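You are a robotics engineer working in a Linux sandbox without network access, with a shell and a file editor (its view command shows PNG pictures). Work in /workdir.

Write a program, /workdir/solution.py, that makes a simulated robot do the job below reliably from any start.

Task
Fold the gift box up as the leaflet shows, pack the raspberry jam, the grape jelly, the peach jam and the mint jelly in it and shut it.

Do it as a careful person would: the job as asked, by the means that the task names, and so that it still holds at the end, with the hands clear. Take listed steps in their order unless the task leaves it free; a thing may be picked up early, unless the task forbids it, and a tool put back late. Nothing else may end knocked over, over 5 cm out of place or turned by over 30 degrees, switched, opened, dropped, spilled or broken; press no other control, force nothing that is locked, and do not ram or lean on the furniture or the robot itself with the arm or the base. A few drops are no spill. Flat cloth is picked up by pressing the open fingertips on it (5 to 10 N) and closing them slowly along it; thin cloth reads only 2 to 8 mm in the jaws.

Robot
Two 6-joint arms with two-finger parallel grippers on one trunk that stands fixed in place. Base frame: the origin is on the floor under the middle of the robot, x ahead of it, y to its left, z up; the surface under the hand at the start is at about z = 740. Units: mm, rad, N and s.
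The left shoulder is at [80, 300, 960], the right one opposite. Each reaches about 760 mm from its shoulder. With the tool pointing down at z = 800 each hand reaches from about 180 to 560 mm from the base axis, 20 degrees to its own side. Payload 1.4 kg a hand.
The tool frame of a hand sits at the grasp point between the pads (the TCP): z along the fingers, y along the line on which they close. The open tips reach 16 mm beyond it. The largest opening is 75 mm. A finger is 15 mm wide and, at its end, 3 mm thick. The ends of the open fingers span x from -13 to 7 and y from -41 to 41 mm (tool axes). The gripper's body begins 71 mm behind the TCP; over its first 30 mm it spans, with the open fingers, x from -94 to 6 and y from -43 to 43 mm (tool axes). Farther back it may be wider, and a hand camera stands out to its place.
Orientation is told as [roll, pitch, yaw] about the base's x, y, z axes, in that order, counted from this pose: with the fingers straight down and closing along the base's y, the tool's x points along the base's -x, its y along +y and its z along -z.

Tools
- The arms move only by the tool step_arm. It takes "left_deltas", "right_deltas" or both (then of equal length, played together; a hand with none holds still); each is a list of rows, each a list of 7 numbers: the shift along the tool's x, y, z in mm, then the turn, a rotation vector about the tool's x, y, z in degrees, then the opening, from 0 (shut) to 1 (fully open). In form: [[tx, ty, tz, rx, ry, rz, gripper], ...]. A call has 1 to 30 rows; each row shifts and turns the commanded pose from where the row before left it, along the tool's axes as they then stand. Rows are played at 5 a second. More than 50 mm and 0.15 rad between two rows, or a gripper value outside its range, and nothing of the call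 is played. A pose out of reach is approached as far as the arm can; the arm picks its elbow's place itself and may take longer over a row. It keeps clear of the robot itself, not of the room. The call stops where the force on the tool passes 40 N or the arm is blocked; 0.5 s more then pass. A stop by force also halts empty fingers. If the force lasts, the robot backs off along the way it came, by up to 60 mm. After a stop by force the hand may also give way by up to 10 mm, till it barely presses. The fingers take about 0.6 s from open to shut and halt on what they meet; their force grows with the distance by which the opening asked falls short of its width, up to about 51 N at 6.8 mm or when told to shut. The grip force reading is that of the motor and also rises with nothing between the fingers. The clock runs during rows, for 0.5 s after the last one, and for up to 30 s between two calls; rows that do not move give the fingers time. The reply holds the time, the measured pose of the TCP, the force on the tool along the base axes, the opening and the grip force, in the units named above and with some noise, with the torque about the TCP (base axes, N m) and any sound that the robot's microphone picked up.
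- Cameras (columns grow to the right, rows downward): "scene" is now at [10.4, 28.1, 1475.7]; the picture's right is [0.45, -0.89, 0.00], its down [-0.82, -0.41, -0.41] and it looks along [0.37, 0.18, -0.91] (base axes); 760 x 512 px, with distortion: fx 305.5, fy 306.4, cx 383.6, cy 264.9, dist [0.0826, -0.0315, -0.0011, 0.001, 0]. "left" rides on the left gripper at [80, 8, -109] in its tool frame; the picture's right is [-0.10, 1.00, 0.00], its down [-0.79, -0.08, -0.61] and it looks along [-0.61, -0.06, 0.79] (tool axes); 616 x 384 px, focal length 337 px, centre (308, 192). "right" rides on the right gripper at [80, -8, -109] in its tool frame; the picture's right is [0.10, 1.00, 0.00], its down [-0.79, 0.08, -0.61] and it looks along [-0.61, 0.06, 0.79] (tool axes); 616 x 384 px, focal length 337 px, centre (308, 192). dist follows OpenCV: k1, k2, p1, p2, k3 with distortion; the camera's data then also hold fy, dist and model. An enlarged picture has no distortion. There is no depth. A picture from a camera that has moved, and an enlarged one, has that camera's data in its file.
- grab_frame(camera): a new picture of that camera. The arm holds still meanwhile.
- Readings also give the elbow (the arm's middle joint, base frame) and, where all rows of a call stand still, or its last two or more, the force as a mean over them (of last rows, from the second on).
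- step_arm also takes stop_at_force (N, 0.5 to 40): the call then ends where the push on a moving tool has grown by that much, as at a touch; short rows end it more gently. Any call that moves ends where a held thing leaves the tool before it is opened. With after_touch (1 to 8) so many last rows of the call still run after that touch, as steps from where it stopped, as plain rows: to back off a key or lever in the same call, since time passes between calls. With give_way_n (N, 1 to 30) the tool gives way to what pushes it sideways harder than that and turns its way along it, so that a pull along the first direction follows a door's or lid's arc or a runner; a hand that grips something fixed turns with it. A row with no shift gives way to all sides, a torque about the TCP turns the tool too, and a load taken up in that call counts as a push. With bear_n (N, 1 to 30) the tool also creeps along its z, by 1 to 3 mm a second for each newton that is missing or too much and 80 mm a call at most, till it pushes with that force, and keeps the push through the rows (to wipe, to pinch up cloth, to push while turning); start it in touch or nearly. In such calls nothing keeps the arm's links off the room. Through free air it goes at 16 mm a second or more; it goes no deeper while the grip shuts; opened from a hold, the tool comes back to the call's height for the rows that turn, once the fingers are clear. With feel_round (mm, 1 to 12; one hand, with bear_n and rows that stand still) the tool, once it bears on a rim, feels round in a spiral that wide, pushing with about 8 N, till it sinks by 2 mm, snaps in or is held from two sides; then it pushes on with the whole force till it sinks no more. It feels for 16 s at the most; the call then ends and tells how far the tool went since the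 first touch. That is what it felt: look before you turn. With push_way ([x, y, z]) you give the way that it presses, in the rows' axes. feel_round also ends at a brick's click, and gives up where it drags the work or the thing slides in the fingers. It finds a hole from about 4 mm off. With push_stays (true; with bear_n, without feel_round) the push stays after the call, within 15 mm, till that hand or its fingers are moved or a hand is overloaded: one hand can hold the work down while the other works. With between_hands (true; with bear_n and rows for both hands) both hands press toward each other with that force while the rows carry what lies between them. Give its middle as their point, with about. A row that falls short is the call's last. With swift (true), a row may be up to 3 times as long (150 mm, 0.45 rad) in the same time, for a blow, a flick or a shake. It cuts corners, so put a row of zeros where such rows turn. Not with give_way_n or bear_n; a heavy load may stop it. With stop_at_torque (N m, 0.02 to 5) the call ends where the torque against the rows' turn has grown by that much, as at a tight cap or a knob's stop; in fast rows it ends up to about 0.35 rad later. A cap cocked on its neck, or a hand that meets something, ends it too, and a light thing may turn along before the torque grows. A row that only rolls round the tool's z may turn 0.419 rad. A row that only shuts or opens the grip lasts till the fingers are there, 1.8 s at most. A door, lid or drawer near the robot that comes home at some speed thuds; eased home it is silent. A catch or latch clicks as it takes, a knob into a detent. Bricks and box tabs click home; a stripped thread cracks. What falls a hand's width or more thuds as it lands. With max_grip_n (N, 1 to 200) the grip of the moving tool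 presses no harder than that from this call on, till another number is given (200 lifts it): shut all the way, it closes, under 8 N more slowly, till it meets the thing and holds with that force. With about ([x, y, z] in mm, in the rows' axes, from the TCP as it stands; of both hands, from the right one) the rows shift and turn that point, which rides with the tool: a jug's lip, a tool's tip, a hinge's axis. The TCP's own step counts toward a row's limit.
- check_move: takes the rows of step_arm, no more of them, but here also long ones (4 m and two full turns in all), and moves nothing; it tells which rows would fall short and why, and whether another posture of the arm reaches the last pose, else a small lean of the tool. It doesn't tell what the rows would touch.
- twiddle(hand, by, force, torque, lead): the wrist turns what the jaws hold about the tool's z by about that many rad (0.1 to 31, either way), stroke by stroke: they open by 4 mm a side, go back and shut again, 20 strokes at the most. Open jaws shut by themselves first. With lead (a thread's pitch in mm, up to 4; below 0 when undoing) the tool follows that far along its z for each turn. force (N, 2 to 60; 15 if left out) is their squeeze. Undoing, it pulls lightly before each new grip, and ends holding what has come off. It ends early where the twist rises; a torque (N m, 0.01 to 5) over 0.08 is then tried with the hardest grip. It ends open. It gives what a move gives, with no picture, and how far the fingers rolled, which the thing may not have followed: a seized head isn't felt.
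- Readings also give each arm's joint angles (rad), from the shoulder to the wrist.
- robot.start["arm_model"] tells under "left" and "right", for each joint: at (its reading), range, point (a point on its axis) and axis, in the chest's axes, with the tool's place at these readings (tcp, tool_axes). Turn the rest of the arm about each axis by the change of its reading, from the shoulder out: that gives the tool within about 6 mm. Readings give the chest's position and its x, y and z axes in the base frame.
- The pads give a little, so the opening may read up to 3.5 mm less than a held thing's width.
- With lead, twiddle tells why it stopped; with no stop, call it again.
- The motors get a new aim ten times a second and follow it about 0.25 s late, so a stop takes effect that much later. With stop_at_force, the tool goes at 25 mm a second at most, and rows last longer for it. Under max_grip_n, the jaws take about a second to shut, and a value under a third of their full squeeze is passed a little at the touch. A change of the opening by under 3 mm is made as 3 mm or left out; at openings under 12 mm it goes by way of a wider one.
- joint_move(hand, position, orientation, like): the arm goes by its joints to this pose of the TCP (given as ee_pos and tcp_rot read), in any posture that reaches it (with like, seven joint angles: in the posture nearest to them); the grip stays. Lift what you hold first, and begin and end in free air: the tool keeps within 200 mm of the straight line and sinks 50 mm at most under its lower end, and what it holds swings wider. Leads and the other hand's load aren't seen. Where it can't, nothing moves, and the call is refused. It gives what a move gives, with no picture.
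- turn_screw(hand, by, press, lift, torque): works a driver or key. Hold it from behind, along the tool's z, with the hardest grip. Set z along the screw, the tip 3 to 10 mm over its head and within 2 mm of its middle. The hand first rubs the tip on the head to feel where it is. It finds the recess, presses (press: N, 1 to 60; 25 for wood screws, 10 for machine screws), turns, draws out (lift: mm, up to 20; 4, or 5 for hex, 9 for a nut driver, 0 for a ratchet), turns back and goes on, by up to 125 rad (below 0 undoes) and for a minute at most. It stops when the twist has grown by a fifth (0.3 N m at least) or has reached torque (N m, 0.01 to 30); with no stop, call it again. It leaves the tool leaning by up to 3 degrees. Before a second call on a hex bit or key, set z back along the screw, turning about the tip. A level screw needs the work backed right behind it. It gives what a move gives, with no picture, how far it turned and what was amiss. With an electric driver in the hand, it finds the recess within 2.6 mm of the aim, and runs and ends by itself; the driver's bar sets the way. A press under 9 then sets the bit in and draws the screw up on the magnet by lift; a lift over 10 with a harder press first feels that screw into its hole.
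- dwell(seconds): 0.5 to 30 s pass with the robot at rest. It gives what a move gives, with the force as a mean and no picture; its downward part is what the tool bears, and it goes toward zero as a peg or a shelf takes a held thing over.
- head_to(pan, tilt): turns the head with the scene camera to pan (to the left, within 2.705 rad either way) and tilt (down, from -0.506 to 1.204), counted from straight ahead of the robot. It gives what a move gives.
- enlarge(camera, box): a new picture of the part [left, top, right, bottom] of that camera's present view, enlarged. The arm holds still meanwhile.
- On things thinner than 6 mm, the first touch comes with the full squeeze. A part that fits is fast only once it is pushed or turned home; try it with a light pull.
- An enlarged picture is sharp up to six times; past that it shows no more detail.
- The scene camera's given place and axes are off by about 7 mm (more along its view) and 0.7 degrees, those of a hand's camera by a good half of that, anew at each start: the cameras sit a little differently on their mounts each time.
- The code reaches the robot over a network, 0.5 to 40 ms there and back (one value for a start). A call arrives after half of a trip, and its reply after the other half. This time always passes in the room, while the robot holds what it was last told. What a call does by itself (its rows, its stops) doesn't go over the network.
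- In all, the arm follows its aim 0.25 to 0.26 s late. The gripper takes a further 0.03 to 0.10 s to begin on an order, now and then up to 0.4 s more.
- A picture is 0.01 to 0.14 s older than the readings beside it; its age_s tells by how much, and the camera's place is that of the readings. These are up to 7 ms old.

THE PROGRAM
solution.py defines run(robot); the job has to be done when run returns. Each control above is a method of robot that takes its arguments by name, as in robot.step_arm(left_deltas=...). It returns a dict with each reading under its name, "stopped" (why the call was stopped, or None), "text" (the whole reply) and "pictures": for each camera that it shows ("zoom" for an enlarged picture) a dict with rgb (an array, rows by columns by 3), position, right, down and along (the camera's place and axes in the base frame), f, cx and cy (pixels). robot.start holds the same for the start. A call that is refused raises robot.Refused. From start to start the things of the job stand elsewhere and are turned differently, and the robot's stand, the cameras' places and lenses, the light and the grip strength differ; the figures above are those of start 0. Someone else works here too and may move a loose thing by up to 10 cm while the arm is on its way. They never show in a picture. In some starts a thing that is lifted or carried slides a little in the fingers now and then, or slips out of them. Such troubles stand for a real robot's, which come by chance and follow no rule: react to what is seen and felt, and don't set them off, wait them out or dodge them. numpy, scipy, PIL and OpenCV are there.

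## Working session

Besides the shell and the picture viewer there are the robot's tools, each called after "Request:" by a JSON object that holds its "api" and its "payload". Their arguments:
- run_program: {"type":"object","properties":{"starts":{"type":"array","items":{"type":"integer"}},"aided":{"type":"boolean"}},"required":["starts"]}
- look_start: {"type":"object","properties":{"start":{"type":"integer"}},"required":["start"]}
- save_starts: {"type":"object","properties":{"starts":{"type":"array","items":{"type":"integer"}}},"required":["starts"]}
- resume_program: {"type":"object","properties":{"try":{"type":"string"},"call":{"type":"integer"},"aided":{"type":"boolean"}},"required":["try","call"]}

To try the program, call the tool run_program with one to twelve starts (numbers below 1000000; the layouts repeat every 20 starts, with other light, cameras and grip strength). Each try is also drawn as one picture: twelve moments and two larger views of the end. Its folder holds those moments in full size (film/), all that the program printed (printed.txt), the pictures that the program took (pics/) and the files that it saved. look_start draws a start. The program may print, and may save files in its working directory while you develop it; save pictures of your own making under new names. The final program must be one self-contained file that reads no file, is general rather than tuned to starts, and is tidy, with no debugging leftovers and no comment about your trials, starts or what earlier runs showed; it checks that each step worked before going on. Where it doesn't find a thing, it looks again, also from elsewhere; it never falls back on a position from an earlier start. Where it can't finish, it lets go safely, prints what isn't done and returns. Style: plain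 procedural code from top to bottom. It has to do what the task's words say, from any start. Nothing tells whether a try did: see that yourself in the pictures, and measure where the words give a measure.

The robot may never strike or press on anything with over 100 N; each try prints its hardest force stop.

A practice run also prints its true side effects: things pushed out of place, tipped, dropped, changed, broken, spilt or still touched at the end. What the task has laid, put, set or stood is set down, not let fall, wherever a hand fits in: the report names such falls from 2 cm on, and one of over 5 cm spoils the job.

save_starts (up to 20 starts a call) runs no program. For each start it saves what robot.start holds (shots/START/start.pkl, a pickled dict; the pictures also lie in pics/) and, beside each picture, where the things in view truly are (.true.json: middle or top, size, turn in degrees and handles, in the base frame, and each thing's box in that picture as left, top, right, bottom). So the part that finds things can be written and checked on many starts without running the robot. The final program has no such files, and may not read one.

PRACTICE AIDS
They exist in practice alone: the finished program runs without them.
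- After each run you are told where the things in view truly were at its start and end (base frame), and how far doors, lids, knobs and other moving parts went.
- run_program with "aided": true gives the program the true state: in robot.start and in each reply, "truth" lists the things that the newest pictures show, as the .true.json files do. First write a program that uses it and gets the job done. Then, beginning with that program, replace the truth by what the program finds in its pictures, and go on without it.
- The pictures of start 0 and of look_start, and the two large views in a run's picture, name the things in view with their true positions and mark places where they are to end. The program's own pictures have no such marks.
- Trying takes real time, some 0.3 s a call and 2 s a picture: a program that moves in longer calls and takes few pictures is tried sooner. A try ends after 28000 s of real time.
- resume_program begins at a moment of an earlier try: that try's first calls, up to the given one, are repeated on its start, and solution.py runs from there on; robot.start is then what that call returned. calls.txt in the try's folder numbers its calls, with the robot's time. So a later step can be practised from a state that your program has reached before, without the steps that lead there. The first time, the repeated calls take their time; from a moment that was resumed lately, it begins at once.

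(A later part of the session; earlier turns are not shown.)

```bash
cd /workdir; cat dev/a_core.py
```

```text
"""Fold a roll-end gift box, pack four jars in it and shut it.

Frames: "room" is the base frame as the cameras see it; "box" has its origin on the table under the
middle of the box's floor, x toward the lid, y to the left and z up. Lengths are mm, angles degrees
unless they are joint angles or rotation vectors.
"""
import re
from contextlib import suppress
from types import SimpleNamespace

import cv2
import numpy as np
from scipy.ndimage import map_coordinates
from scipy.optimize import least_squares, linear_sum_assignment
from scipy.spatial import cKDTree
from scipy.spatial.transform import Rotation

HANDS = ("left", "right")
SIDE = {"left": 1, "right": -1}
JOINTS = [0, 1, 3, 4, 5, 6]
TABLE = 740.0
DOWN = np.diag([-1.0, 1.0, -1.0])
FULL_GAP = 75.0
TIP_Z = 16.0
TIP = (0.0, 0.0, TIP_Z)

S = SimpleNamespace()


class Trouble(Exception):
    """A step could not be done."""


# ---------------------------------------------------------------- geometry

def turn(vector):
    vector = np.asarray(vector, float)
    angle = np.linalg.norm(vector)
    if angle < 1e-12:
        return np.eye(3)
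    x, y, z = vector / angle
    cross = np.array([[0, -z, y], [z, 0, -x], [-y, x, 0]])
    return np.eye(3) + np.sin(angle) * cross + (1 - np.cos(angle)) * (cross @ cross)


def rotvec(matrix):
    return Rotation.from_matrix(matrix).as_rotvec()


def rot_x(degrees):
    return turn([np.radians(degrees), 0, 0])


def rot_y(degrees):
    return turn([0, np.radians(degrees), 0])


def rot_z(degrees):
    return turn([0, 0, np.radians(degrees)])


def pose(axes=np.eye(3), place=(0, 0, 0)):
    matrix = np.eye(4)
    matrix[:3, :3] = axes
    matrix[:3, 3] = place
    return matrix


def inverse(frame):
    return pose(frame[:3, :3].T, -frame[:3, :3].T @ frame[:3, 3])


def carry(frame, points):
    return np.asarray(points, float) @ frame[:3, :3].T + frame[:3, 3]


def unit(vector):
    vector = np.asarray(vector, float)
    return vector / np.linalg.norm(vector, axis=-1, keepdims=True)


def nearest_rotation(matrix):
    u, _, v = np.linalg.svd(matrix)
    return u @ v


def flat_pose(x, y, yaw):
    return pose(rot_z(yaw), [x, y, TABLE])


def yaw_of(frame):
    return np.degrees(np.arctan2(frame[1, 0], frame[0, 0]))


def between(first, second, share):
    axes = first[:3, :3] @ turn(share * rotvec(first[:3, :3].T @ second[:3, :3]))
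    return pose(axes, first[:3, 3] + share * (second[:3, 3] - first[:3, 3]))


def apart(first, second):
    """Distance (mm) and turn (degrees) between two poses."""
    return (np.linalg.norm(second[:3, 3] - first[:3, 3]),
            np.degrees(np.linalg.norm(rotvec(first[:3, :3].T @ second[:3, :3]))))


# ---------------------------------------------------------------- arm model

# What an arm's calibration holds: joint offsets, sag per N m, shift and lean of its foot, and the
# turn and shift of its camera on the mount. First the usual value, then the usual spread.
OFFSET, SAG, FOOT, LEAN, EYE_TURN, EYE_SHIFT = (slice(0, 6), slice(6, 12), slice(12, 15), slice(15, 18),
                                                slice(18, 21), slice(21, 24))
USUAL = np.r_[np.zeros(6), 0, 0.04, 0.12, 0.45, 0.45, 0.3, np.zeros(12)]
SPREAD = np.r_[[3.0] * 6, 0.01, 0.05, 0.1, 0.15, 0.15, 0.15, [12.0] * 3, 0.4, 0.6, 0.4, [0.4] * 3, [4.0] * 3]
STIFFNESS = np.array([250.0, 300.0, 300.0, 14.0, 14.0, 10.0])


def load_arm(start, hand):
    model = start["arm_model"][hand]
    chest = np.round(start["chest position"])
    return SimpleNamespace(
        zero=np.array(model["at"])[JOINTS], limits=np.array(model["range"])[JOINTS],
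        points=np.array(model["point"])[JOINTS] + chest, axes=unit(np.array(model["axis"])[JOINTS]),
        tool=pose(nearest_rotation(np.array(model["tool_axes"]).T), np.array(model["tcp"]) + chest),
        fit=USUAL.copy(), eye=None, views=[], tips=[], lens=None, aim=None, sent=None, joints=None, bias=None, gap=FULL_GAP,
        load=None)


def chain(arm, joints):
    """The tool's pose and each joint's point and axis by the maker's model."""
    axes, place, points, directions = np.eye(3), np.zeros(3), [], []
    for point, axis, angle in zip(arm.points, arm.axes, joints - arm.zero):
        points.append(axes @ point + place)
        directions.append(axes @ axis)
        step = turn(axis * angle)
        place = place + axes @ (point - step @ point)
        axes = axes @ step
    return pose(axes, place) @ arm.tool, np.array(points), np.array(directions)


def weight_torques(arm, joints):
    tool, points, axes = chain(arm, joints)
    middles = np.array([points[0], (points[1] + points[2]) / 2, (points[2] + points[3]) / 2, points[4], points[5],
                        carry(tool, [-35, 0, -90])])
    weights = np.array([0, 1.3, 1.0, 0.45, 0.4, 0.7]) * 9.81e-3
    arms = (weights[None, :, None] * (middles[None] - points[:, None]) * np.triu(np.ones((6, 6)))[..., None]).sum(1)
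    return axes[:, 1] * arms[:, 0] - axes[:, 0] * arms[:, 1]


def foot_pose(arm, fit):
    return pose(turn(np.radians(fit[LEAN])), arm.points[0] + fit[FOOT]) @ pose(place=-arm.points[0])


def joint_error(fit, torques):
    return np.radians(fit[OFFSET] + fit[SAG] * torques)


def true_pose(arm, joints, fit=None, torques=None):
    """Where the tool really is at these joint readings."""
    fit = arm.fit if fit is None else fit
    torques = weight_torques(arm, joints) if torques is None else torques
    return foot_pose(arm, fit) @ chain(arm, joints + joint_error(fit, torques))[0]


def solve(arm, target, joints, limits):
    """Joint angles that put the maker's model at the target, and what is left of the way there."""
    scale = np.array([1, 1, 1, 150, 150, 150.0])
    joints = joints.copy()
    for _ in range(40):
        tool, points, axes = chain(arm, joints)
        miss = np.r_[target[:3, 3] - tool[:3, 3], rotvec(target[:3, :3] @ tool[:3, :3].T)] * scale
        if np.linalg.norm(miss) < 0.03:
            break
        jacobian = np.vstack([np.cross(axes, tool[:3, 3] - points).T, axes.T]) * scale[:, None]
        step = np.linalg.solve(jacobian.T @ jacobian + 4 * np.eye(6), jacobian.T @ miss)
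        joints = np.clip(joints + step * min(1, 0.4 / np.abs(step).max()), limits[:, 0], limits[:, 1])
    return joints, np.linalg.norm(miss)


def joints_for(arm, target, near=None):
    """Joint readings at which the tool really is at the target, and by how much it misses."""
    near = arm.joints if near is None else near
    error = joint_error(arm.fit, weight_torques(arm, near))
    limits = arm.limits + error[:, None] + [0.02, -0.02]
    limits[2, 0] = 0.35
    joints, miss = solve(arm, inverse(foot_pose(arm, arm.fit)) @ target, near + error, limits)
    return joints - joint_error(arm.fit, weight_torques(arm, joints - error)), miss


def read_pose(hand):
    axes = Rotation.from_euler("xyz", S.reply[hand + "_tcp_rot"]).as_matrix() @ DOWN
    return pose(axes, S.reply[hand + "_ee_pos"])


def read_joints(hand):
    arm = S.arms[hand]
    return solve(arm, read_pose(hand), np.array(S.reply[hand + "_joint angles"])[JOINTS], arm.limits + [-1, 1])[0]


def load_torques(arm, joints, force, torque=(0, 0, 0), point=(0, 0, 0)):
    """Joint torques (N m) from a force at a point of the tool and a torque, both along the room's axes."""
    tool, points, axes = chain(arm, joints)
    return np.cross(axes, carry(tool, point) - points) @ force / 1000 + axes @ torque


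def tool_now(hand, loaded=False):
    arm, joints = S.arms[hand], read_joints(hand)
    torques = weight_torques(arm, joints)
    if loaded:
        torques = torques + load_torques(arm, joints, S.reply[hand + "_force"], S.reply[hand + "_wrist_torque"])
    return true_pose(arm, joints, torques=torques)


def strain(hand, target, force, point=TIP):
    """How far to overshoot each joint so that the tool, held at the target by what it touches, pushes with that force."""
    arm = S.arms[hand]
    torques = load_torques(arm, joints_for(arm, target)[0], S.box[:3, :3] @ force, point=point)
    return torques * (1 / STIFFNESS + np.radians(arm.fit[SAG]))


def trail(hand):
    """How far each joint stays behind what it was told."""
    arm = S.arms[hand]
    return arm.joints + arm.bias - read_joints(hand)


def gap_now(hand):
    return S.reply[hand + "_finger_gap"]


def felt(hand):
    """The force on the tool along the box's axes."""
    return S.box[:3, :3].T @ S.reply[hand + "_force"]


def where(hand, point=TIP):
    """Where a point of the tool is, in the box's frame."""
    return carry(inverse(S.box) @ tool_now(hand, True), point)


def take_stock(hand):
    """Start the commands afresh from where the hand stands."""
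    arm = S.arms[hand]
    arm.joints, arm.bias, arm.sent, arm.aim = read_joints(hand), np.zeros(6), read_pose(hand), tool_now(hand)


# ---------------------------------------------------------------- motion

def note(reply):
    """Keep the newest readings, and all that was said and heard."""
    S.reply = {**S.reply, **reply}
    S.heard += reply["text"]
    return reply


def wait(seconds):
    note(S.robot.dwell(seconds=seconds))


def row_toward(hand, frame, gap, bias):
    """The next row of a hand's command, which keeps just clear of the trunk."""
    arm = S.arms[hand]
    arm.aim, arm.gap, arm.bias = frame, gap, bias
    arm.joints, miss = joints_for(arm, frame)
    asked = np.clip(arm.joints + bias, arm.limits[:, 0] + 0.01, arm.limits[:, 1] - 0.01)
    if miss > 3: log("MISS", hand, miss, arm.joints)  # dev
    if miss > 40:
        raise Trouble("the " + hand + " arm can't reach there")
    step = inverse(arm.sent) @ pose(place=[np.clip(4 - trunk_room(hand, asked), 0, 14), 0, 0]) @ chain(arm, asked)[0]
    shift, spin = step[:3, 3], rotvec(step[:3, :3])
    share = min(1, 49.5 / (np.linalg.norm(shift) + 1e-9), 0.149 / (np.linalg.norm(spin) + 1e-9))
    arm.sent = arm.sent @ pose(turn(share * spin), share * shift)
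    return [round(float(value), 4) for value in (*(share * shift), *np.degrees(share * spin), np.clip(gap / FULL_GAP, 0, 1))]


def send(paths, options):
    """Send one call's rows. Returns why it ended early, or None."""
    states, rows = {hand: [dict(vars(S.arms[hand]))] for hand in paths}, {hand + "_deltas": [] for hand in paths}
    try:
        for hand, path in paths.items():
            for entry in path:
                rows[hand + "_deltas"].append(row_toward(hand, *entry))
                states[hand].append(dict(vars(S.arms[hand])))
        reply = note(S.robot.step_arm(**rows, **options))
    except (Trouble, S.robot.Refused) as reason:
        for hand in paths:
            vars(S.arms[hand]).update(states[hand][0])
        raise Trouble(str(reason))
    short = re.search(r"\w+ hand out of reach.*?row (\d+).*", reply["text"])
    for hand in paths:
        if reply["stopped"] or hand + " hand out of reach" in reply["text"]:
            take_stock(hand)
        elif short:
            vars(S.arms[hand]).update(states[hand][int(short.group(1))])
    return reply["stopped"] or (short and short.group())


def play(paths, **options):
    """Play paths {hand: [(pose, gap, bias), ...]}, one entry a row.

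    A call also ends where card slips from between the fingers, where a row falls short, and where a hand that only
    holds the box down is overloaded; then the rest is played. Any other stop is trouble.
    """
    length, first, halts = max(len(path) for path in paths.values()), 0, 0
    paths = {hand: path + path[-1:] * (length - len(path)) for hand, path in paths.items()}
    while first < length:
        halt = send({hand: path[first:first + 30] for hand, path in paths.items()}, options)
        if not halt:
            first += 30
            continue
        log("STOP", halt[:200 if "reach" in halt else 110])
        halts += 1
        row = re.search(r"row (\d+)", halt)
        holders = [hand for hand in HANDS if hand not in paths and "(" + hand + " hand)" in halt]
        slipped = "left the tool" in halt and not any(S.arms[hand].load for hand in paths)
        if not row or halts > 3 or not (slipped or holders or "out of reach" in halt):
            raise Trouble(halt)
        for hand in holders:
            hold = (S.arms[hand].aim, S.arms[hand].gap, 0.7 * S.arms[hand].bias)
            take_stock(hand)
            play({hand: [hold] * 2})
        first += int(row.group(1)) - ("out of reach" not in halt)


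def to(frame=None, gap=None, push=None, point=TIP, bias=None, pace=None):
    """A station of a path: a pose, a finger gap, and a push (box axes, at a point of the tool) or a joint bias."""
    return SimpleNamespace(frame=frame, gap=gap, push=push, point=point, bias=bias, pace=pace)


def line(hand, stations, pace=25.0, spin=7.0):
    """Rows along straight lines through stations or bare poses."""
    arm = S.arms[hand]
    here, gap, bias, rows = arm.aim, arm.gap, arm.bias, []
    for station in stations:
        station = to(station) if isinstance(station, np.ndarray) else station
        there = here if station.frame is None else station.frame
        new_gap = gap if station.gap is None else station.gap
        new_bias = np.zeros(6) if station.bias is None else station.bias
        if station.push is not None:
            new_bias = new_bias + strain(hand, there, station.push, station.point)
        distance, angle = apart(here, there)
        count = int(np.ceil(max(distance / (station.pace or pace), angle / spin, abs(new_gap - gap) / 25,
                                np.abs(new_bias - bias).max() / 0.05, 1)))
        for share in np.arange(1, count + 1) / count:
            rows.append((between(here, there, share), gap + share * (new_gap - gap), bias + share * (new_bias - bias)))
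        here, gap, bias = there, new_gap, new_bias
    return rows


def other(hand):
    return HANDS[hand == "left"]


def raised(frame, height):
    return pose(place=[0, 0, height]) @ frame


def backed(frame, distance):
    return frame @ pose(place=[0, 0, -distance])


def both(stations, pace=25.0, spin=7.0, **options):
    """Move both hands at once through stations(hand)."""
    play({hand: line(hand, stations(hand), pace, spin) for hand in HANDS}, **options)


def go(hand, *stations, pace=25.0, **options):
    play({hand: line(hand, stations, pace)}, **options)


def begin(robot):
    S.robot, S.reply, S.heard = robot, robot.start, ""
    S.box, S.angles, S.locked, S.jars, S.packed = None, {}, {}, {}, []
    S.leaflet = S.drawings = np.zeros((0, 3))
    S.arms = {hand: load_arm(robot.start, hand) for hand in HANDS}
    for hand in HANDS:
        take_stock(hand)
```

```bash
cd /workdir; cat dev/c_0box.py dev/c_0look.py dev/c_7main.py
```

```text
# ---------------------------------------------------------------- the box

def mirrored(half):
    return half + [(x, -y) for x, y in half[::-1]]


def spread_over(outline, step=12):
    """Points on the flat blank along an outline and inside it."""
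    corners = np.array(outline, np.float32)
    xs, ys = (np.arange(low + step / 2, high, step) for low, high in zip(corners.min(0), corners.max(0)))
    inside = [(x, y) for x in xs for y in ys if cv2.pointPolygonTest(corners, (float(x), float(y)), False) > 0]
    points = np.vstack([along_outline(corners, step)[0], corners, *inside])
    return np.c_[points, np.full(len(points), CARD / 2)]


def make_panels():
    """Each panel's parent, a point and the axis of its crease, and its outline on the flat blank."""
    notch = [(-95.8, 0.1), (-96.6, 4), (-98.8, 7.4), (-102.2, 9.7), (-106.2, 10.5)]
    corner = [(185.8, 108), (224, 108), (234, 105.5), (241, 99), (244.5, 90), (245, 84)]
    panels = {
        "floor": (None, (41.5, 0), (0, 1), mirrored([(-41.5, 123.3), (41.5, 123.3)])),
        "front": ("floor", (-41.5, 0), (0, 1), mirrored(notch + [(-106.2, 120), (-41.5, 120)])),
        "back": ("floor", (41.5, 0), (0, -1), mirrored([(41.5, 120), (106.2, 120)])),
        "lid": ("back", (106.2, 0), (0, -1), mirrored([(106.2, 112), (185.8, 112)])),
        "tuck": ("lid", (185.8, 0), (0, -1), mirrored(corner))}
    ear = [(45, 120), (45, 154), (48.8, 157.5), (88.8, 157.5), (104, 132.5), (104.5, 120)]
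    wing = [(109, 112), (109, 121.3), (112.5, 131), (120, 143.5), (131, 156), (142.5, 168.5), (160.5, 168.5), (180, 113.3),
            (180, 112)]
    inner = [(39.5, 195.1), (36.3, 258.3), (9, 258.3), (8, 261.3)]
    for hand, side in SIDE.items():
        for name, parent, crease, outline in (
                ("front ear", "front", 120, [(-x, y) for x, y in ear]),
                ("back ear", "back", 120, ear),
                ("wing", "lid", 112, wing),
                ("outer", "floor", 123.3, [(-43.3, 123.3), (-43.3, 188.3), (43.3, 188.3), (43.3, 123.3)]),
                ("top", hand + " outer", 188.3, [(-39.5, 188.3), (-39.5, 195.1), (39.5, 195.1), (39.5, 188.3)]),
                ("inner", hand + " top", 195.1, inner + [(-x, y) for x, y in inner[::-1]])):
            panels[hand + " " + name] = (parent, (0, side * crease), (side, 0), [(x, side * y) for x, y in outline])
    return {name: SimpleNamespace(parent=parent, point=np.r_[point, CARD / 2], axis=np.r_[axis, 0.0],
                                  outline=np.array(outline, float), grid=spread_over(outline))
            for name, (parent, point, axis, outline) in panels.items()}


PANELS = make_panels()


def panel_frames(angles):
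    """For each panel, the pose that takes its points from the flat blank to the box folded by these angles."""
    frames = {None: np.eye(4)}
    for name, panel in PANELS.items():
        axes = turn(panel.axis * np.radians(angles.get(name, 0)))
        frames[name] = frames[panel.parent] @ pose(axes, panel.point - axes @ panel.point)
    return frames


def tool_axes(yaw=0, lean_y=0, lean_x=0):
    """Fingers down, turned by yaw, then leant so that the tips point toward the box's +y and +x by these angles."""
    return rot_x(lean_y) @ rot_y(-lean_x) @ rot_z(yaw) @ DOWN


def at(axes, place, point=TIP):
    """The pose with these axes that puts a point of the tool at a place, all in the box's frame."""
    return S.box @ pose(axes, np.asarray(place, float) - axes @ np.asarray(point, float))


# ---------------------------------------------------------------- the box in pictures

MAP_MIDDLE = 270


def make_blank_map():
    """The flat blank with a pixel to the mm: which panel lies there, or -1."""
    chart = np.full((2 * MAP_MIDDLE, 2 * MAP_MIDDLE), -1, np.int32)
    for index, panel in enumerate(PANELS.values()):
        cv2.fillPoly(chart, [np.int32((panel.outline[:, ::-1] + MAP_MIDDLE) * 16)], index, shift=4)
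    return chart


BLANK_MAP = make_blank_map()


def panel_at(points):
    cells = np.clip(points[..., :2] + MAP_MIDDLE + 0.5, 0, 2 * MAP_MIDDLE - 1).astype(int)
    return BLANK_MAP[cells[..., 0], cells[..., 1]]


def make_cut_edges():
    """Points along the blank's cut edges, the outward direction at each, and the panel it belongs to."""
    rows = []
    for index, panel in enumerate(PANELS.values()):
        points, normals = along_outline(panel.outline, 3.0)
        normals = normals * -np.sign(cv2.contourArea(np.float32(panel.outline), True))
        rows += [[*point, CARD / 2, *normal, 0, index] for point, normal in zip(points, normals) if panel_at(point + normal) < 0]
    rows = np.array(rows)
    return rows[:, :3], rows[:, 3:6], rows[:, 6].astype(int)


CUTS, CUT_NORMALS, CUT_PANELS = make_cut_edges()
FACES = [(index, np.c_[panel.outline, np.full(len(panel.outline), z)])
         for index, panel in enumerate(PANELS.values()) for z in (0, CARD)]
FACE_CORNERS = np.vstack([corners for _, corners in FACES])
FACE_PANELS = np.concatenate([[index] * len(corners) for index, corners in FACES])
FACE_ENDS = np.cumsum([len(corners) for _, corners in FACES])[:-1]


def box_clues(picture):
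    """How much each pixel looks like card, and like one of its cut edges, where the flutes show as dashes.

    The card that is drawn on the leaflet doesn't count.
    """
    rgb = cv2.GaussianBlur(picture["rgb"].astype(np.float32), (0, 0), 0.6)
    red = redness(picture)
    white = (rgb[..., 2] > 0.8 * rgb[..., 0]) & (red > -0.06)
    dy, dx = np.gradient(np.log(rgb[..., 0] + 15))
    xx, xy, yy = (cv2.GaussianBlur(product, (0, 0), 1.3) for product in (dx * dx, dx * dy, dy * dy))
    dashes = np.minimum(np.sqrt(np.maximum((xx + yy) / 2 - np.hypot((xx - yy) / 2, xy), 0)) / 0.1, 1)
    dashes[cv2.morphologyEx(cv2.erode(np.uint8(white), np.ones((3, 3))), cv2.MORPH_DILATE, np.ones((13, 13))) > 0] = 0.15
    most = np.ones(red.shape, np.float32)
    for u, v in np.clip(project(picture, picture["at"], S.drawings), -1e4, 1e4):
        cv2.circle(most, (int(u), int(v)), int(picture["f"] / 50), 0, -1)
    return np.where(white, -1, np.clip((red + 0.03) / 0.12, -1, most)).astype(np.float32), dashes


def box_match(picture, clues, place, angles):
    """How well the box, placed (x, y, yaw) and folded like that, explains a picture: by its outline and its cut edges."""
    card, dashes = clues
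    frames = flat_pose(*place) @ np.array(list(panel_frames(angles).values())[1:])
    axes, origins, camera = frames[:, :3, :3], frames[:, :3, 3], picture["at"]
    corners = np.einsum("nij,nj->ni", axes[FACE_PANELS], FACE_CORNERS) + origins[FACE_PANELS]
    shape = np.zeros(card.shape, np.uint8)
    for face in np.split(np.int32((project(picture, camera, corners) - 0.5) * 16), FACE_ENDS):
        cv2.fillPoly(shape, [face], 1, shift=4)
    points = np.einsum("nij,nj->ni", axes[CUT_PANELS], CUTS) + origins[CUT_PANELS]
    rays = unit(camera[:3, 3] - points)
    facing = (np.einsum("nij,nj->ni", axes[CUT_PANELS], CUT_NORMALS) * rays).sum(1)
    points, rays, facing = (values[facing > 0.3] for values in (points, rays, facing))
    starts, ways = (points - origins[:, None]) @ axes, rays @ axes
    lengths = (CARD / 2 - starts[..., 2]) / (ways[..., 2] + 1e-9)
    hidden = ((panel_at(starts + lengths[..., None] * ways) == np.arange(len(PANELS))[:, None]) & (lengths > 2)).any(0)
    edges = (facing * (sample(dashes, project(picture, camera, points)) - 0.2))[~hidden].sum()
    pixel = np.linalg.norm(camera[:3, 3] - origins[0]) / picture["f"]
    return cv2.mean(card, shape)[0] * cv2.countNonZero(shape) * pixel ** 2 + 40 * edges


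def climb(merit, values, ways, steps):
    """Raise the merit by going one way at a time, in ever smaller steps."""
    best = merit(values)
    for step in steps:
        for _ in range(6):
            before = best
            for way in ways:
                for change in (step * way, -step * way):
                    while (score := merit(values + change)) > best:
                        values, best = values + change, score
            if best == before:
                break
    return values


def fit_box(picture, names):
    """The box's place and angles in a picture. The named creases may stand anyhow, the others about as last known."""
    clues = box_clues(picture)
    free = [name for name in PANELS if name not in ("floor", *S.locked)
            and (name in names or S.angles.get(name, 0) > 5 or name == "lid" and "back" in S.locked)]
    known = np.array([*S.box[:2, 3], yaw_of(S.box)] + [S.angles.get(name, 0) for name in free])
    doubt = np.array([0, 0, 0] + [0.3 if name in names else 2.0 for name in free])
    unit_ways = dict(zip(["x", "y", "yaw"] + free, np.eye(len(known))))
    slide = [unit_ways["x"], unit_ways["y"], 0.3 * unit_ways["yaw"]]
    x, front, back = (unit_ways.get(name, np.zeros(len(known))) for name in ("x", "front", "back"))
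    together = [x - 0.9 * front, x + 0.33 * back, x - 0.9 * front + 0.33 * back, back - 0.7 * front - 0.5 * x]
    ways = slide + ([] if "back" in S.locked else together) + [1.5 * unit_ways[name] for name in free]

    def angles_of(values):
        angles = dict(zip(free, values[3:]), **S.locked)
        for hand in HANDS:
            if angles.get(hand + " outer", 0) > 78:
                angles.update({hand + " top": 83, hand + " inner": 97})
        return {**angles, "floor": angles["back"] if 0 < angles.get("back", 0) < 45 else 0}

    def merit(values):
        return (box_match(picture, clues, values[:3], angles_of(values)) - doubt @ np.abs(values - known)
                - 100 * np.clip(-values[3:], 0, None).sum())

    results = []
    for seed in (None, 50, 12)[:3 if names else 1]:
        values = np.where([seed is not None and name in names for name in unit_ways], seed or 0, known)
        for steps in ((24, 8, 3), (2,)):
            values = climb(merit, values, slide, steps)
            for name in (name for name in (*names, "front", "back", "lid", "tuck") if name in free):
                way = unit_ways[name]
                values = max([values] + [values + (angle - values @ way) * way for angle in np.arange(0, 126, 2.5)], key=merit)
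            values = climb(merit, values, ways, (2, 1))
        results.append(values)
    values = climb(merit, max(results, key=merit), ways, (0.4,))
    return flat_pose(*values[:3]), angles_of(values)


def box_points(angles=None):
    """Points all over the box, in the room's frame."""
    frames = panel_frames(S.angles if angles is None else angles)
    return np.vstack([carry(S.box @ frames[name], panel.grid) for name, panel in PANELS.items()])


def look(*names):
    """Park the hands and see where the box is and how it is folded."""
    park(*HANDS)
    for _ in range(3):
        points = np.vstack([box_points(), box_points({**S.angles, **dict.fromkeys(names, 0)})])
        picture = scene_picture(np.vstack([points + [35, 35, 0], points - [35, 35, 0]]))
        guess = (S.box, dict(S.angles))  # dev
        before, (S.box, S.angles) = S.box, fit_box(picture, names)
        log_look(picture, guess, names)  # dev
        if apart(before, S.box)[0] < 25:
            return


# ---------------------------------------------------------------- the job

def achieve(what, done, action, check, tries=3):
    """Act and look at the result till it is as it should be."""
    for attempt in range(tries + 1):
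        if done():
            return
        if attempt == tries:
            raise Trouble("couldn't " + what)
        log("=====", what, attempt)
        try:
            action()
            park(*HANDS)
        except Trouble as reason:
            log("TROUBLE", str(reason)[:120])
            let_go()
        check()
        save_state(what.replace(" ", "_") + str(attempt))


def placed(goal, distance, angle):
    return max(apart(S.box, goal) / np.array([distance, angle])) < 1


def within(name, low, high):
    return low < S.angles.get(name, 0) < high


def centre_box():
    goal = standing_goal()
    achieve("slide the box into reach", lambda: placed(goal, 13, 4), lambda: slide_box(goal), look)


def make_room():
    calibrate(VIEWS[:5])
    goal = flat_goal()

    def clear_table():
        for name in jars_in_the_way(goal):
            park(other("left" if S.jars[name][1] > 0 else "right"))
            stand_aside(name, goal)

    find_jars()
    achieve("stand the jars aside", lambda: not jars_in_the_way(goal), clear_table, find_jars, 4)
    find_blank()
    achieve("slide the blank into reach", lambda: placed(goal, 18, 4.5) and room_astride(S.box) > 6,
            lambda: drag_blank(goal), find_blank, 4)
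    calibrate(VIEWS)
    save_state("cal")


def raise_walls():
    achieve("raise the front wall", lambda: within("front", 62, 105), fold_front_wall, lambda: look("front"), 7)
    goal = flat_goal()
    achieve("slide the blank straight", lambda: placed(goal, 18, 4), lambda: slide_box(goal), look)
    achieve("raise the back wall", lambda: within("back", 62, 105), fold_back_wall, lambda: look("back"))


def turn_ears_in():
    for hand in HANDS[::-1]:
        centre_box()
        achieve("turn the " + hand + " ears in", lambda: not open_ears(hand), lambda: fold_ears(hand),
                lambda: look(hand + " front ear", hand + " back ear"))


def lock_side(hand):
    parts = [hand + " outer", hand + " top", hand + " inner"]

    def stands():
        return within(parts[0], 80, 100)

    def roll_and_press():
        if not stands() or "click" not in S.heard:
            centre_box()
            roll_side(hand)
            look(*parts)
        if stands():
            press_rim(hand)

    S.heard = ""
    achieve("lock the " + hand + " side wall", lambda: stands() and "click" in S.heard, roll_and_press, lambda: look(*parts), 4)


def roll_sides():
    for hand in HANDS[::-1]:
        lock_side(hand)
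    S.locked = dict.fromkeys(["front"] + [hand + part for hand in HANDS for part in (" front ear", " outer")], 90)
    centre_box()
    achieve("set the back wall upright", lambda: within("back", 85, 95), lock_back_wall, lambda: look("back"))
    S.locked.update(dict.fromkeys(["back", "left back ear", "right back ear"], 90))


def pack_jars():
    def check():
        look()
        see_packed()
        find_jars()

    def pack(name):
        if name not in S.jars:
            raise Trouble("the " + name + " isn't to be seen")
        pack_jar(name)

    find_jars()
    for name in FLAVOURS:
        centre_box()
        achieve("pack the " + name, lambda: name in S.packed, lambda: pack(name), check, 4)


def bend_flaps():
    for hand in HANDS:
        centre_box()
        achieve("bend the " + hand + " wing", lambda: within(hand + " wing", 82, 110), lambda: fold_wing(hand),
                lambda: look(hand + " wing"))
    centre_box()
    achieve("bend the tuck flap", lambda: within("tuck", 40, 110), fold_tuck, lambda: look("tuck"))


def shut_box():
    centre_box()
    achieve("shut the lid", lambda: within("lid", 84, 130) and within("tuck", 78, 130), shut_lid, look_at_lid)


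STEPS = [("find the box and the jars", survey), ("make room to work", make_room), ("raise the front and back walls", raise_walls),
         ("turn the ears in", turn_ears_in), ("roll the side walls over", roll_sides), ("pack the jars", pack_jars),
         ("bend the lid's flaps", bend_flaps), ("shut the lid", shut_box)]


def work_through(steps):
    for index, (_, step) in enumerate(steps):
        try:
            step()
        except (Trouble, S.robot.Refused) as reason:
            let_go()
            print("Stopped:", reason)
            print("Not done:", "; ".join(name for name, _ in steps[index:]))
            return
    print("The box is folded, packed and shut.")
```

```bash
cd /workdir; cat dev/b_wthings.py dev/c_1way.py dev/c_2jars.py
```

```text
# ---------------------------------------------------------------- the jars and the leaflet in pictures

JAR_HEIGHT = 42.0
JAR_WIDTH = 43.0
# The colour of the ring on each jar's lid, as a share of its label's white.
FLAVOURS = {"raspberry jam": (0.57, 0.17, 0.15), "grape jelly": (0.28, 0.15, 0.17),
            "peach jam": (0.89, 0.58, 0.25), "mint jelly": (0.34, 0.52, 0.23)}


def circle(radius, count=24):
    angles = np.linspace(0, 2 * np.pi, count, endpoint=False)
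    return np.reshape(radius, (-1, 1)) * np.c_[np.cos(angles), np.sin(angles), np.zeros(count)]


def colours_at(picture, points):
    pixels = project(picture, picture["at"], points)
    return np.stack([sample(picture["rgb"][..., k].astype(np.float32), pixels) for k in range(3)], -1)


def read_lid(picture, place):
    """The middle of a lid near this place and its ring's colour, or None: a white label in a ring in a gold rim."""
    white = np.percentile(colours_at(picture, place + circle(11)), 75, axis=0) + 1
    radii = np.arange(19.5, 10, -0.25)
    pale = colours_at(picture, place + np.array([circle(radius) for radius in radii]))[..., 2] > 0.6 * white[2]
    edge = radii[(pale[:-4] & pale[2:-2] & pale[4:]).argmax(0)]
    edge = np.where(np.abs(edge - np.median(edge)) < 2.5, edge, np.median(edge))
    ring, rim = (colours_at(picture, place + circle(edge + beyond)) / white for beyond in (1.8, 4.5))
    golden = np.mean((rim[:, 0] > rim[:, 2] + 0.1) & (rim[:, 1] > rim[:, 2] + 0.03))
    if VERBOSE: log("lid", place[:2], "gold %.2f edge %.1f" % (golden, np.median(edge)), (100 * np.median(ring, axis=0)).round(), white)  # dev
    if golden < 0.65 or np.mean(ring[:, 2] < 0.55) < 0.8 or not 12.5 < np.median(edge) < 17.5:
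        return None
    return tuple((place + 2 * circle(edge).mean(0))[:2]), np.median(ring, axis=0)


def spot_lids(picture, middle, size, height=TABLE + JAR_HEIGHT):
    """The jars that stand within a square of the table, as {flavour: (x, y)}."""
    xs, ys = (np.arange(centre - size, centre + size, 1.0) for centre in middle)
    view = from_above(picture, picture["rgb"].min(2).astype(np.float32), xs, ys, height)
    view = cv2.morphologyEx(view, cv2.MORPH_CLOSE, cv2.getStructuringElement(cv2.MORPH_ELLIPSE, (5, 5)))
    radius = np.hypot(*np.mgrid[-21:22, -21:22])
    model = np.where(radius < 21, np.clip(15.3 - radius, 0, 1) - 0.5, 0).astype(np.float32)
    score = cv2.GaussianBlur(cv2.matchTemplate(view, model, cv2.TM_CCOEFF_NORMED), (0, 0), 0.7)
    peaks = np.argwhere((score > 0.55) & (score == cv2.dilate(score, np.ones((25, 25), np.uint8))) & (view[21:-21, 21:-21] > 20))
    lids = [lid for lid in (read_lid(picture, np.array([xs[row + 21], ys[column + 21], height])) for row, column in peaks) if lid]
    costs = np.array([[np.linalg.norm(ring - colour) for colour in FLAVOURS.values()] for _, ring in lids]).reshape(-1, 4)
    return {list(FLAVOURS)[flavour]: lids[lid][0] for lid, flavour in zip(*linear_sum_assignment(costs))}


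def find_jars():
    """Look for the jars that aren't packed yet; if one is missing, also with the head turned and the hands elsewhere."""
    S.jars = {}
    for pan in (0.0, 0.45, -0.45):
        if pan:
            fly({hand: raised(park_pose(hand), 120) for hand in HANDS}, FULL_GAP)
            turn_head(pan)
        for side in (1, -1):
            picture = scene_picture([[x, side * y, TABLE + 40] for x in (170, 740) for y in (-40, 640)])
            S.jars = {**spot_lids(picture, (450, side * 330), 400), **S.jars}
        S.jars = {name: place for name, place in S.jars.items() if name not in S.packed}
        if len(S.jars) + len(S.packed) == len(FLAVOURS):
            break
    if pan:
        turn_head(0.0)
    log("jars", {name[0]: v3(place) for name, place in S.jars.items()})


def spot_leaflet(picture):
    """Points on the leaflet, which leans back on its stand behind the blank; none if it isn't seen."""
    xs, ys = np.arange(S.box[0, 3] + 200, S.box[0, 3] + 480, 3.0), np.arange(-520, 700, 3.0)
    rgb = from_above(picture, picture["rgb"], xs, ys, TABLE + 3).astype(np.float32)
    pale = rgb.min(2) > np.maximum(0.75 * rgb.max(2), 0.62 * np.percentile(rgb.min(2), 97))
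    _, labels, stats, _ = cv2.connectedComponentsWithStats(cv2.morphologyEx(np.uint8(pale), cv2.MORPH_CLOSE, np.ones((3, 3))))
    green = from_above(picture, redness(picture), xs, ys, TABLE) < -0.08
    sheet = (stats[labels, cv2.CC_STAT_AREA] > 600) & (labels > 0)
    rows = sheet.argmax(0)
    columns = np.nonzero((rows > 4) & green[rows - 4, np.arange(len(ys))])[0]
    foot, best = np.c_[xs[rows[columns]], ys[columns]], np.zeros((0, 2))
    for slope in np.arange(-0.35, 0.36, 0.02):
        offsets = foot[:, 0] - slope * foot[:, 1]
        agree = (np.abs(offsets[:, None] - offsets) < 4) & (np.abs(foot[:, 1:] - foot[:, 1]) < 430)
        if len(foot) and agree.sum(1).max() > len(best):
            best = foot[agree[agree.sum(1).argmax()]]
    if len(best) < 40:
        return np.zeros((0, 3))
    slope, offset = np.polyfit(best[:, 1], best[:, 0], 1)
    low, high = np.percentile(best[:, 1], [1, 99])
    return np.array([[offset + slope * y + 0.5 * up, y - slope * 0.5 * up, TABLE + 0.86 * up]
                     for y in np.arange(min(low, high - 430), max(high, low + 430) + 1, 15) for up in range(0, 305, 15)])


# ---------------------------------------------------------------- ways through free air

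# The hand as balls (x, y, z, radius in the tool's frame); a finger's y counts from its pad.
HAND_BALLS = np.array([[-20, 20, -72, 30], [-20, -20, -72, 30], [-68, 20, -72, 30], [-68, -20, -72, 30],
                       [-44, 0, -115, 34], [-44, 0, -160, 40], [80, 0, -120, 28], [30, 0, -126, 14]], float)
FINGER_BALLS = np.array([[0, 1, 10, 8], [-6, 3, -6, 13], [-14, 5, -24, 20], [-22, 9, -46, 26], [-62, 10, -52, 24]], float)
HAND_CORNERS = np.array([[x, side * y, z] for side in (1, -1) for x, y, z in (
    (0, 41, 16), (6, 63, -71), (-72, 63, -71), (84, 8, -109))], float)
PLATE_FRONT, PLATE_TOP = 162.0, 864.0
MARGIN = 22.0
DETOURS = [None, (0, 0), (50, 0), (0, 90), (110, 0), (50, 90), (180, 0), (110, 90), (0, 180), (110, 180)]


def arm_balls(hand, frame, gap, joints):
    """Middles and radii of balls that cover the hand, the wrist and the forearm."""
    tool, points, axes = chain(S.arms[hand], joints)
    finger = FINGER_BALLS + [0, gap / 2, 0, 0]
    balls = np.vstack([HAND_BALLS, finger, finger * [1, -1, 1, 1]])
    limb = [points[4] - 40 * axes[4], points[4], *np.linspace(points[3], points[2], 6)]
    return (np.vstack([carry(frame, balls[:, :3]), carry(frame @ inverse(tool), limb)]),
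            np.r_[balls[:, 3], 38, 40, [44] * 6])


def obstacles():
    """Points on the leaflet, on the box and on the jars that stand outside it."""
    points = [[0, 0, 0], S.leaflet]
    if S.box is not None:
        points.append(box_points())
    points += [circle(JAR_WIDTH / 2, 12) + [x, y, TABLE + z] for x, y in S.jars.values() for z in (20, JAR_HEIGHT)]
    return np.vstack(points)


def trunk_room(hand, joints):
    """How far the hand is from the plate that the arms stand on, as the robot itself reckons it."""
    x, _, z = carry(chain(S.arms[hand], joints)[0], HAND_CORNERS).T
    return np.maximum(x - PLATE_FRONT, z - PLATE_TOP).min()


def ease(hand, joints):
    """How far (rad) the arm is from its limits, its elbow from folding up, and its hand from the trunk."""
    limits = S.arms[hand].limits
    return min(np.min(joints - limits[:, 0]), np.min(limits[:, 1] - joints), 2.5 - joints[2], trunk_room(hand, joints) / 150)


def reach(hand, frame):
    """The joints for a pose, and their ease, which is negative where the arm can't get there."""
    joints, miss = joints_for(S.arms[hand], frame, S.arms[hand].zero * [0, 1, 1, 1, 1, 0])
    return joints, ease(hand, joints) - miss / 10


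def detour(hand, target, way):
    """Poses to the target, a row apart: straight, or by way of points that lie higher and farther out."""
    arm = S.arms[hand]
    start, end = arm.aim[:3, 3], target[:3, 3]
    final = reach(hand, target)[0]
    shares = np.linspace(0, 1, 13)[:, None]
    axes = [true_pose(arm, joints)[:3, :3] for joints in arm.joints + shares * (final - arm.joints)]
    axes[0], axes[-1] = arm.aim[:3, :3], target[:3, :3]
    places = start + shares * (end - start)
    if way is not None:
        places = places + [0, SIDE[hand] * way[1], 0]
        places[:, 2] = max(start[2], end[2]) + way[0]
    fine = [arm.aim] + [pose(*pair) for pair in zip(axes, places)] + [target]
    lengths = np.cumsum([0] + [max(np.divide(apart(a, b), (42, 7.5))) + 1e-9 for a, b in zip(fine, fine[1:])])
    marks = np.interp(np.linspace(0, lengths[-1], int(lengths[-1]) + 2)[1:-1], lengths, np.arange(len(fine)))
    return [between(fine[int(mark)], fine[int(mark) + 1], mark % 1) for mark in marks] + [target]


def swing(hand, target, gap, things):
    """Rows along the shortest of a few ways that keeps clear of the things, or else along the clearest."""
    arm, best = S.arms[hand], (np.inf, None)
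    for way in DETOURS:
        frames, joints, cost = detour(hand, target, way), arm.joints, 0.0
        for frame in frames[:-1]:
            joints, miss = joints_for(arm, frame, joints)
            middles, radii = arm_balls(hand, frame, max(gap, arm.gap), joints)
            if arm.load:
                middles, radii = np.vstack([middles, carry(frame, TIP)]), np.r_[radii, 36]
            room = np.minimum(things.query(middles)[0], middles[:, 2] - TABLE) - radii
            cost += max(MARGIN - room.min(), 0) ** 2 + 20 * max(miss - 1, 0) + 2000 * max(-ease(hand, joints), 0)
        best = min(best, (cost + 8 * len(frames), frames), key=lambda pair: pair[0])
        if cost < 30:
            break
    if best[0] - 8 * len(best[1]) > 400: log("tight way", hand, best[0], len(best[1]))  # dev
    return [(frame, gap, np.zeros(6)) for frame in best[1]]


def fly(targets, gap=None):
    """Take hands through free air to their targets {hand: pose}."""
    paths = {}
    for hand, target in targets.items():
        points = [obstacles()]
        if other(hand) not in targets:
            middles, radii = arm_balls(other(hand), tool_now(other(hand)), FULL_GAP, read_joints(other(hand)))
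            points += [middles + radii[:, None] * way for way in np.vstack([np.eye(3), -np.eye(3)])]
        paths[hand] = swing(hand, target, S.arms[hand].gap if gap is None else gap, cKDTree(np.vstack(points)))
    play(paths)
    for hand in targets:
        if apart(S.arms[hand].sent, read_pose(hand))[0] > 4:
            take_stock(hand)
            go(hand, targets[hand])


def let_go():
    """Drop all pushes, open the hands a little, draw them back along their fingers and park them."""
    for hand in HANDS:
        take_stock(hand)
        here = tool_now(hand, True)
        if here[2, 3] < TABLE + 205:
            for station in (here, to(gap=min(gap_now(hand) + 20, FULL_GAP)), to(backed(here, 70), pace=12)):
                with suppress(Trouble):
                    go(hand, station, max_grip_n=200)
        S.arms[hand].load = None
    for hand in HANDS:
        with suppress(Trouble):
            park(hand)


# ---------------------------------------------------------------- handling the jars

PACK_LEAN = 40
JAR_SQUEEZE = 25
# For each jar in turn: where along the box it is lowered in, and where it is then set down.
SLOTS = [(58, 75), (8, 27), (-40, -18), (-71, -68)]
# What the blank and the hands need of the table (x from, x to, y from, y to) round the flat and the standing box.
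FLAT_ROOM = [(-170, 285, -215, 215), (-85, 135, -305, 320), (125, 315, -305, 0)]
STANDING_ROOM = [(-200, 188, -300, 300), (-200, 116, -435, 435)]


def jar_grip(place, yaw, lean):
    """The pose that holds a jar standing at a place of the table."""
    axes = tool_axes(0, 0, lean)
    return flat_pose(place[0], place[1], yaw) @ pose(axes, [lean / 10, 0, 29] - axes @ TIP)


def best_grips(hand, name, places, leans):
    """Poses of one yaw and lean that hold the jar at each of these places, with the most ease and room."""
    jars = S.jars
    S.jars = {each: place for each, place in jars.items() if each != name}
    things = cKDTree(obstacles())
    S.jars = jars

    def merit(grip):
        joints, margin = reach(hand, grip)
        middles, radii = arm_balls(hand, grip, FULL_GAP, joints)
        room = (things.query(middles)[0] - radii).min()
        return min(margin, reach(hand, raised(grip, 60))[1], room / 60, 0.4) - 0.001 * abs(yaw_of(grip @ pose(DOWN)))

    return max(([jar_grip(place, yaw, lean) for place in places] for yaw in range(-90, 91, 15) for lean in leans),
               key=lambda grips: min(merit(grip) for grip in grips))


def sight_jar(hand, name):
    """Check a jar's place with the hand's camera. Returns how far it stands from where it was thought to be."""
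    before = S.jars[name]
    seen = spot_lids(hand_picture(hand), before, 150)
    log("sight", name[0], v3(before), v3(seen[name]) if name in seen else None)
    if name not in seen:
        raise Trouble("the " + name + " isn't where it was")
    S.jars[name] = seen[name]
    return np.subtract(seen[name], before)


def pick_jar(hand, name, leans, goal=None):
    """Go to a jar, keeping it in sight, and take hold of it. Returns the grip."""
    for _ in range(4):
        grip = best_grips(hand, name, [S.jars[name]] + ([goal] if goal else []), leans)[0]
        fly({hand: raised(backed(grip, 30), 40)}, FULL_GAP)
        shift = sight_jar(hand, name)
        if np.linalg.norm(shift) > 15:
            continue
        grip = pose(place=[*shift, 0]) @ grip
        go(hand, to(raised(backed(grip, 15), 18), pace=15))
        shift = sight_jar(hand, name)
        if np.linalg.norm(shift) < 6:
            break
        go(hand, raised(grip, 60))
    else:
        raise Trouble("the " + name + " doesn't stay in place")
    grip = pose(place=[*shift, 0]) @ grip
    go(hand, to(raised(grip, -2), pace=10))
    go(hand, to(gap=0), max_grip_n=JAR_SQUEEZE)
    st(hand, "jar")
    if not 36 < gap_now(hand) < 47:
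        raise Trouble("the " + name + " isn't in the hand")
    del S.jars[name]
    S.arms[hand].load = name
    return grip


def release_jar(hand, gap):
    if gap_now(hand) < 30:
        raise Trouble("the " + S.arms[hand].load + " slipped out of the hand")
    S.arms[hand].load = None
    go(hand, to(gap=gap), to(), max_grip_n=200)


def in_the_way(places, flat_goal):
    """Which of these places the blank or the hands will need."""
    points = np.c_[places, np.full(len(places), TABLE)]
    needed = np.zeros(len(points), bool)
    for frame, zones in ((flat_goal, FLAT_ROOM), (standing_goal(), STANDING_ROOM)):
        x, y, _ = carry(inverse(frame), points).T
        for x0, x1, y0, y1 in zones:
            needed |= (x0 < x) & (x < x1) & (y0 < y) & (y < y1)
    blank = np.vstack([panel.grid for panel in PANELS.values()])
    swept = np.vstack([carry(between(S.box, flat_goal, share), blank) for share in np.linspace(0, 1, 12)])
    return needed | (cKDTree(swept).query(points)[0] < JAR_WIDTH / 2 + 14)


def free_place(hand, name, flat_goal):
    """The nearest place of bare table where this jar is out of the way, and whether it can go there at table height."""
    start = np.array(S.jars[name])
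    others = np.array([place for each, place in S.jars.items() if each != name] + [(0, 0)])
    places = np.array([(x, SIDE[hand] * y) for x in range(300, 621, 10) for y in range(220, 521, 10)], float)
    rings = np.c_[places, np.full(len(places), TABLE)][:, None] + np.vstack([circle(20, 8), circle(42, 16)])
    bare = sample(redness(S.wide), project(S.wide, S.wide["at"], rings)) < -0.04
    usable = (bare | (np.linalg.norm(rings[..., :2] - start, axis=2) < 65)).all(1)
    for shift in circle(12, 6):
        usable &= ~in_the_way(places + shift[:2], flat_goal)
    usable &= cKDTree(others).query(places)[0] > 90
    usable &= cKDTree(np.vstack([S.leaflet, [0, 0, 0]])[:, :2]).query(places)[0] > 80
    ways = start + np.linspace(0.15, 1, 18)[:, None, None] * (places - start)
    clear = cKDTree(others).query(ways)[0].min(0) > 62
    costs = np.linalg.norm(places - start, axis=1) + 150 * ~clear + 0.6 * np.abs(places[:, 0] - 500)
    if not usable.any():
        raise Trouble("there is no room to stand the " + name + " aside")
    best = np.where(usable, costs, np.inf).argmin()
    return tuple(places[best]), clear[best]


def jars_in_the_way(flat_goal):
    names = sorted(S.jars, key=lambda name: -np.hypot(S.jars[name][0] - 300, S.jars[name][1]))
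    return [name for name in names if in_the_way([S.jars[name]], flat_goal)[0]]


def stand_aside(name, flat_goal):
    hand = "left" if S.jars[name][1] > 0 else "right"
    goal, clear = free_place(hand, name, flat_goal)
    log("aside", name[0], v3(S.jars[name]), v3(goal), clear)
    place, grip = S.jars[name], pick_jar(hand, name, (0, 20, 40), goal)
    middle = carry(grip, TIP)
    there = pose(place=[*(goal - middle[:2]), 0]) @ grip
    height = 10 if clear and np.linalg.norm(middle[:2] - place) < 20 else 58
    go(hand, to(raised(grip, height), pace=15), to(raised(there, height), pace=20), to(raised(there, 6), pace=15),
       to(raised(there, -2), pace=4))
    release_jar(hand, FULL_GAP)
    S.jars[name] = goal
    go(hand, to(raised(there, 30), pace=12), raised(there, 70))


def pack_jar(name):
    lower, y = SLOTS[len(S.packed)]
    hand = "left" if S.jars[name][1] > 0 else "right"
    axes = tool_axes(0, 0, PACK_LEAN)
    grip = pick_jar(hand, name, [PACK_LEAN])
    go(hand, to(raised(grip, 60), pace=20))
    fly({hand: at(axes, (-30, lower, 112))})
    go(hand, at(axes, (-6, lower, 108)), at(axes, (6, lower, 76)), to(at(axes, (12, lower, 37)), pace=12))
    go(hand, to(at(axes, (12, y, 36)), pace=8), to(at(axes, (12, y, 30)), pace=4))
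    st(hand, "set")
    release_jar(hand, 47)
    go(hand, to(at(axes, (6, y, 60)), pace=12), at(axes, (-20, y, 100)))


def see_packed():
    """Note which jars stand in the box."""
    picture = scene_picture(carry(S.box, [[x, y, 45] for x in (-70, 70) for y in (-150, 150)]))
    seen = spot_lids(picture, S.box[:2, 3], 150, TABLE + CARD + JAR_HEIGHT)
    inside = {name: carry(inverse(S.box), [*place, TABLE]) for name, place in seen.items()}
    log("packed", {name[0]: v3(place[:2]) for name, place in inside.items()})
    S.packed = [name for name, (x, y, _) in inside.items() if abs(x) < 30 and abs(y) < 100]
```

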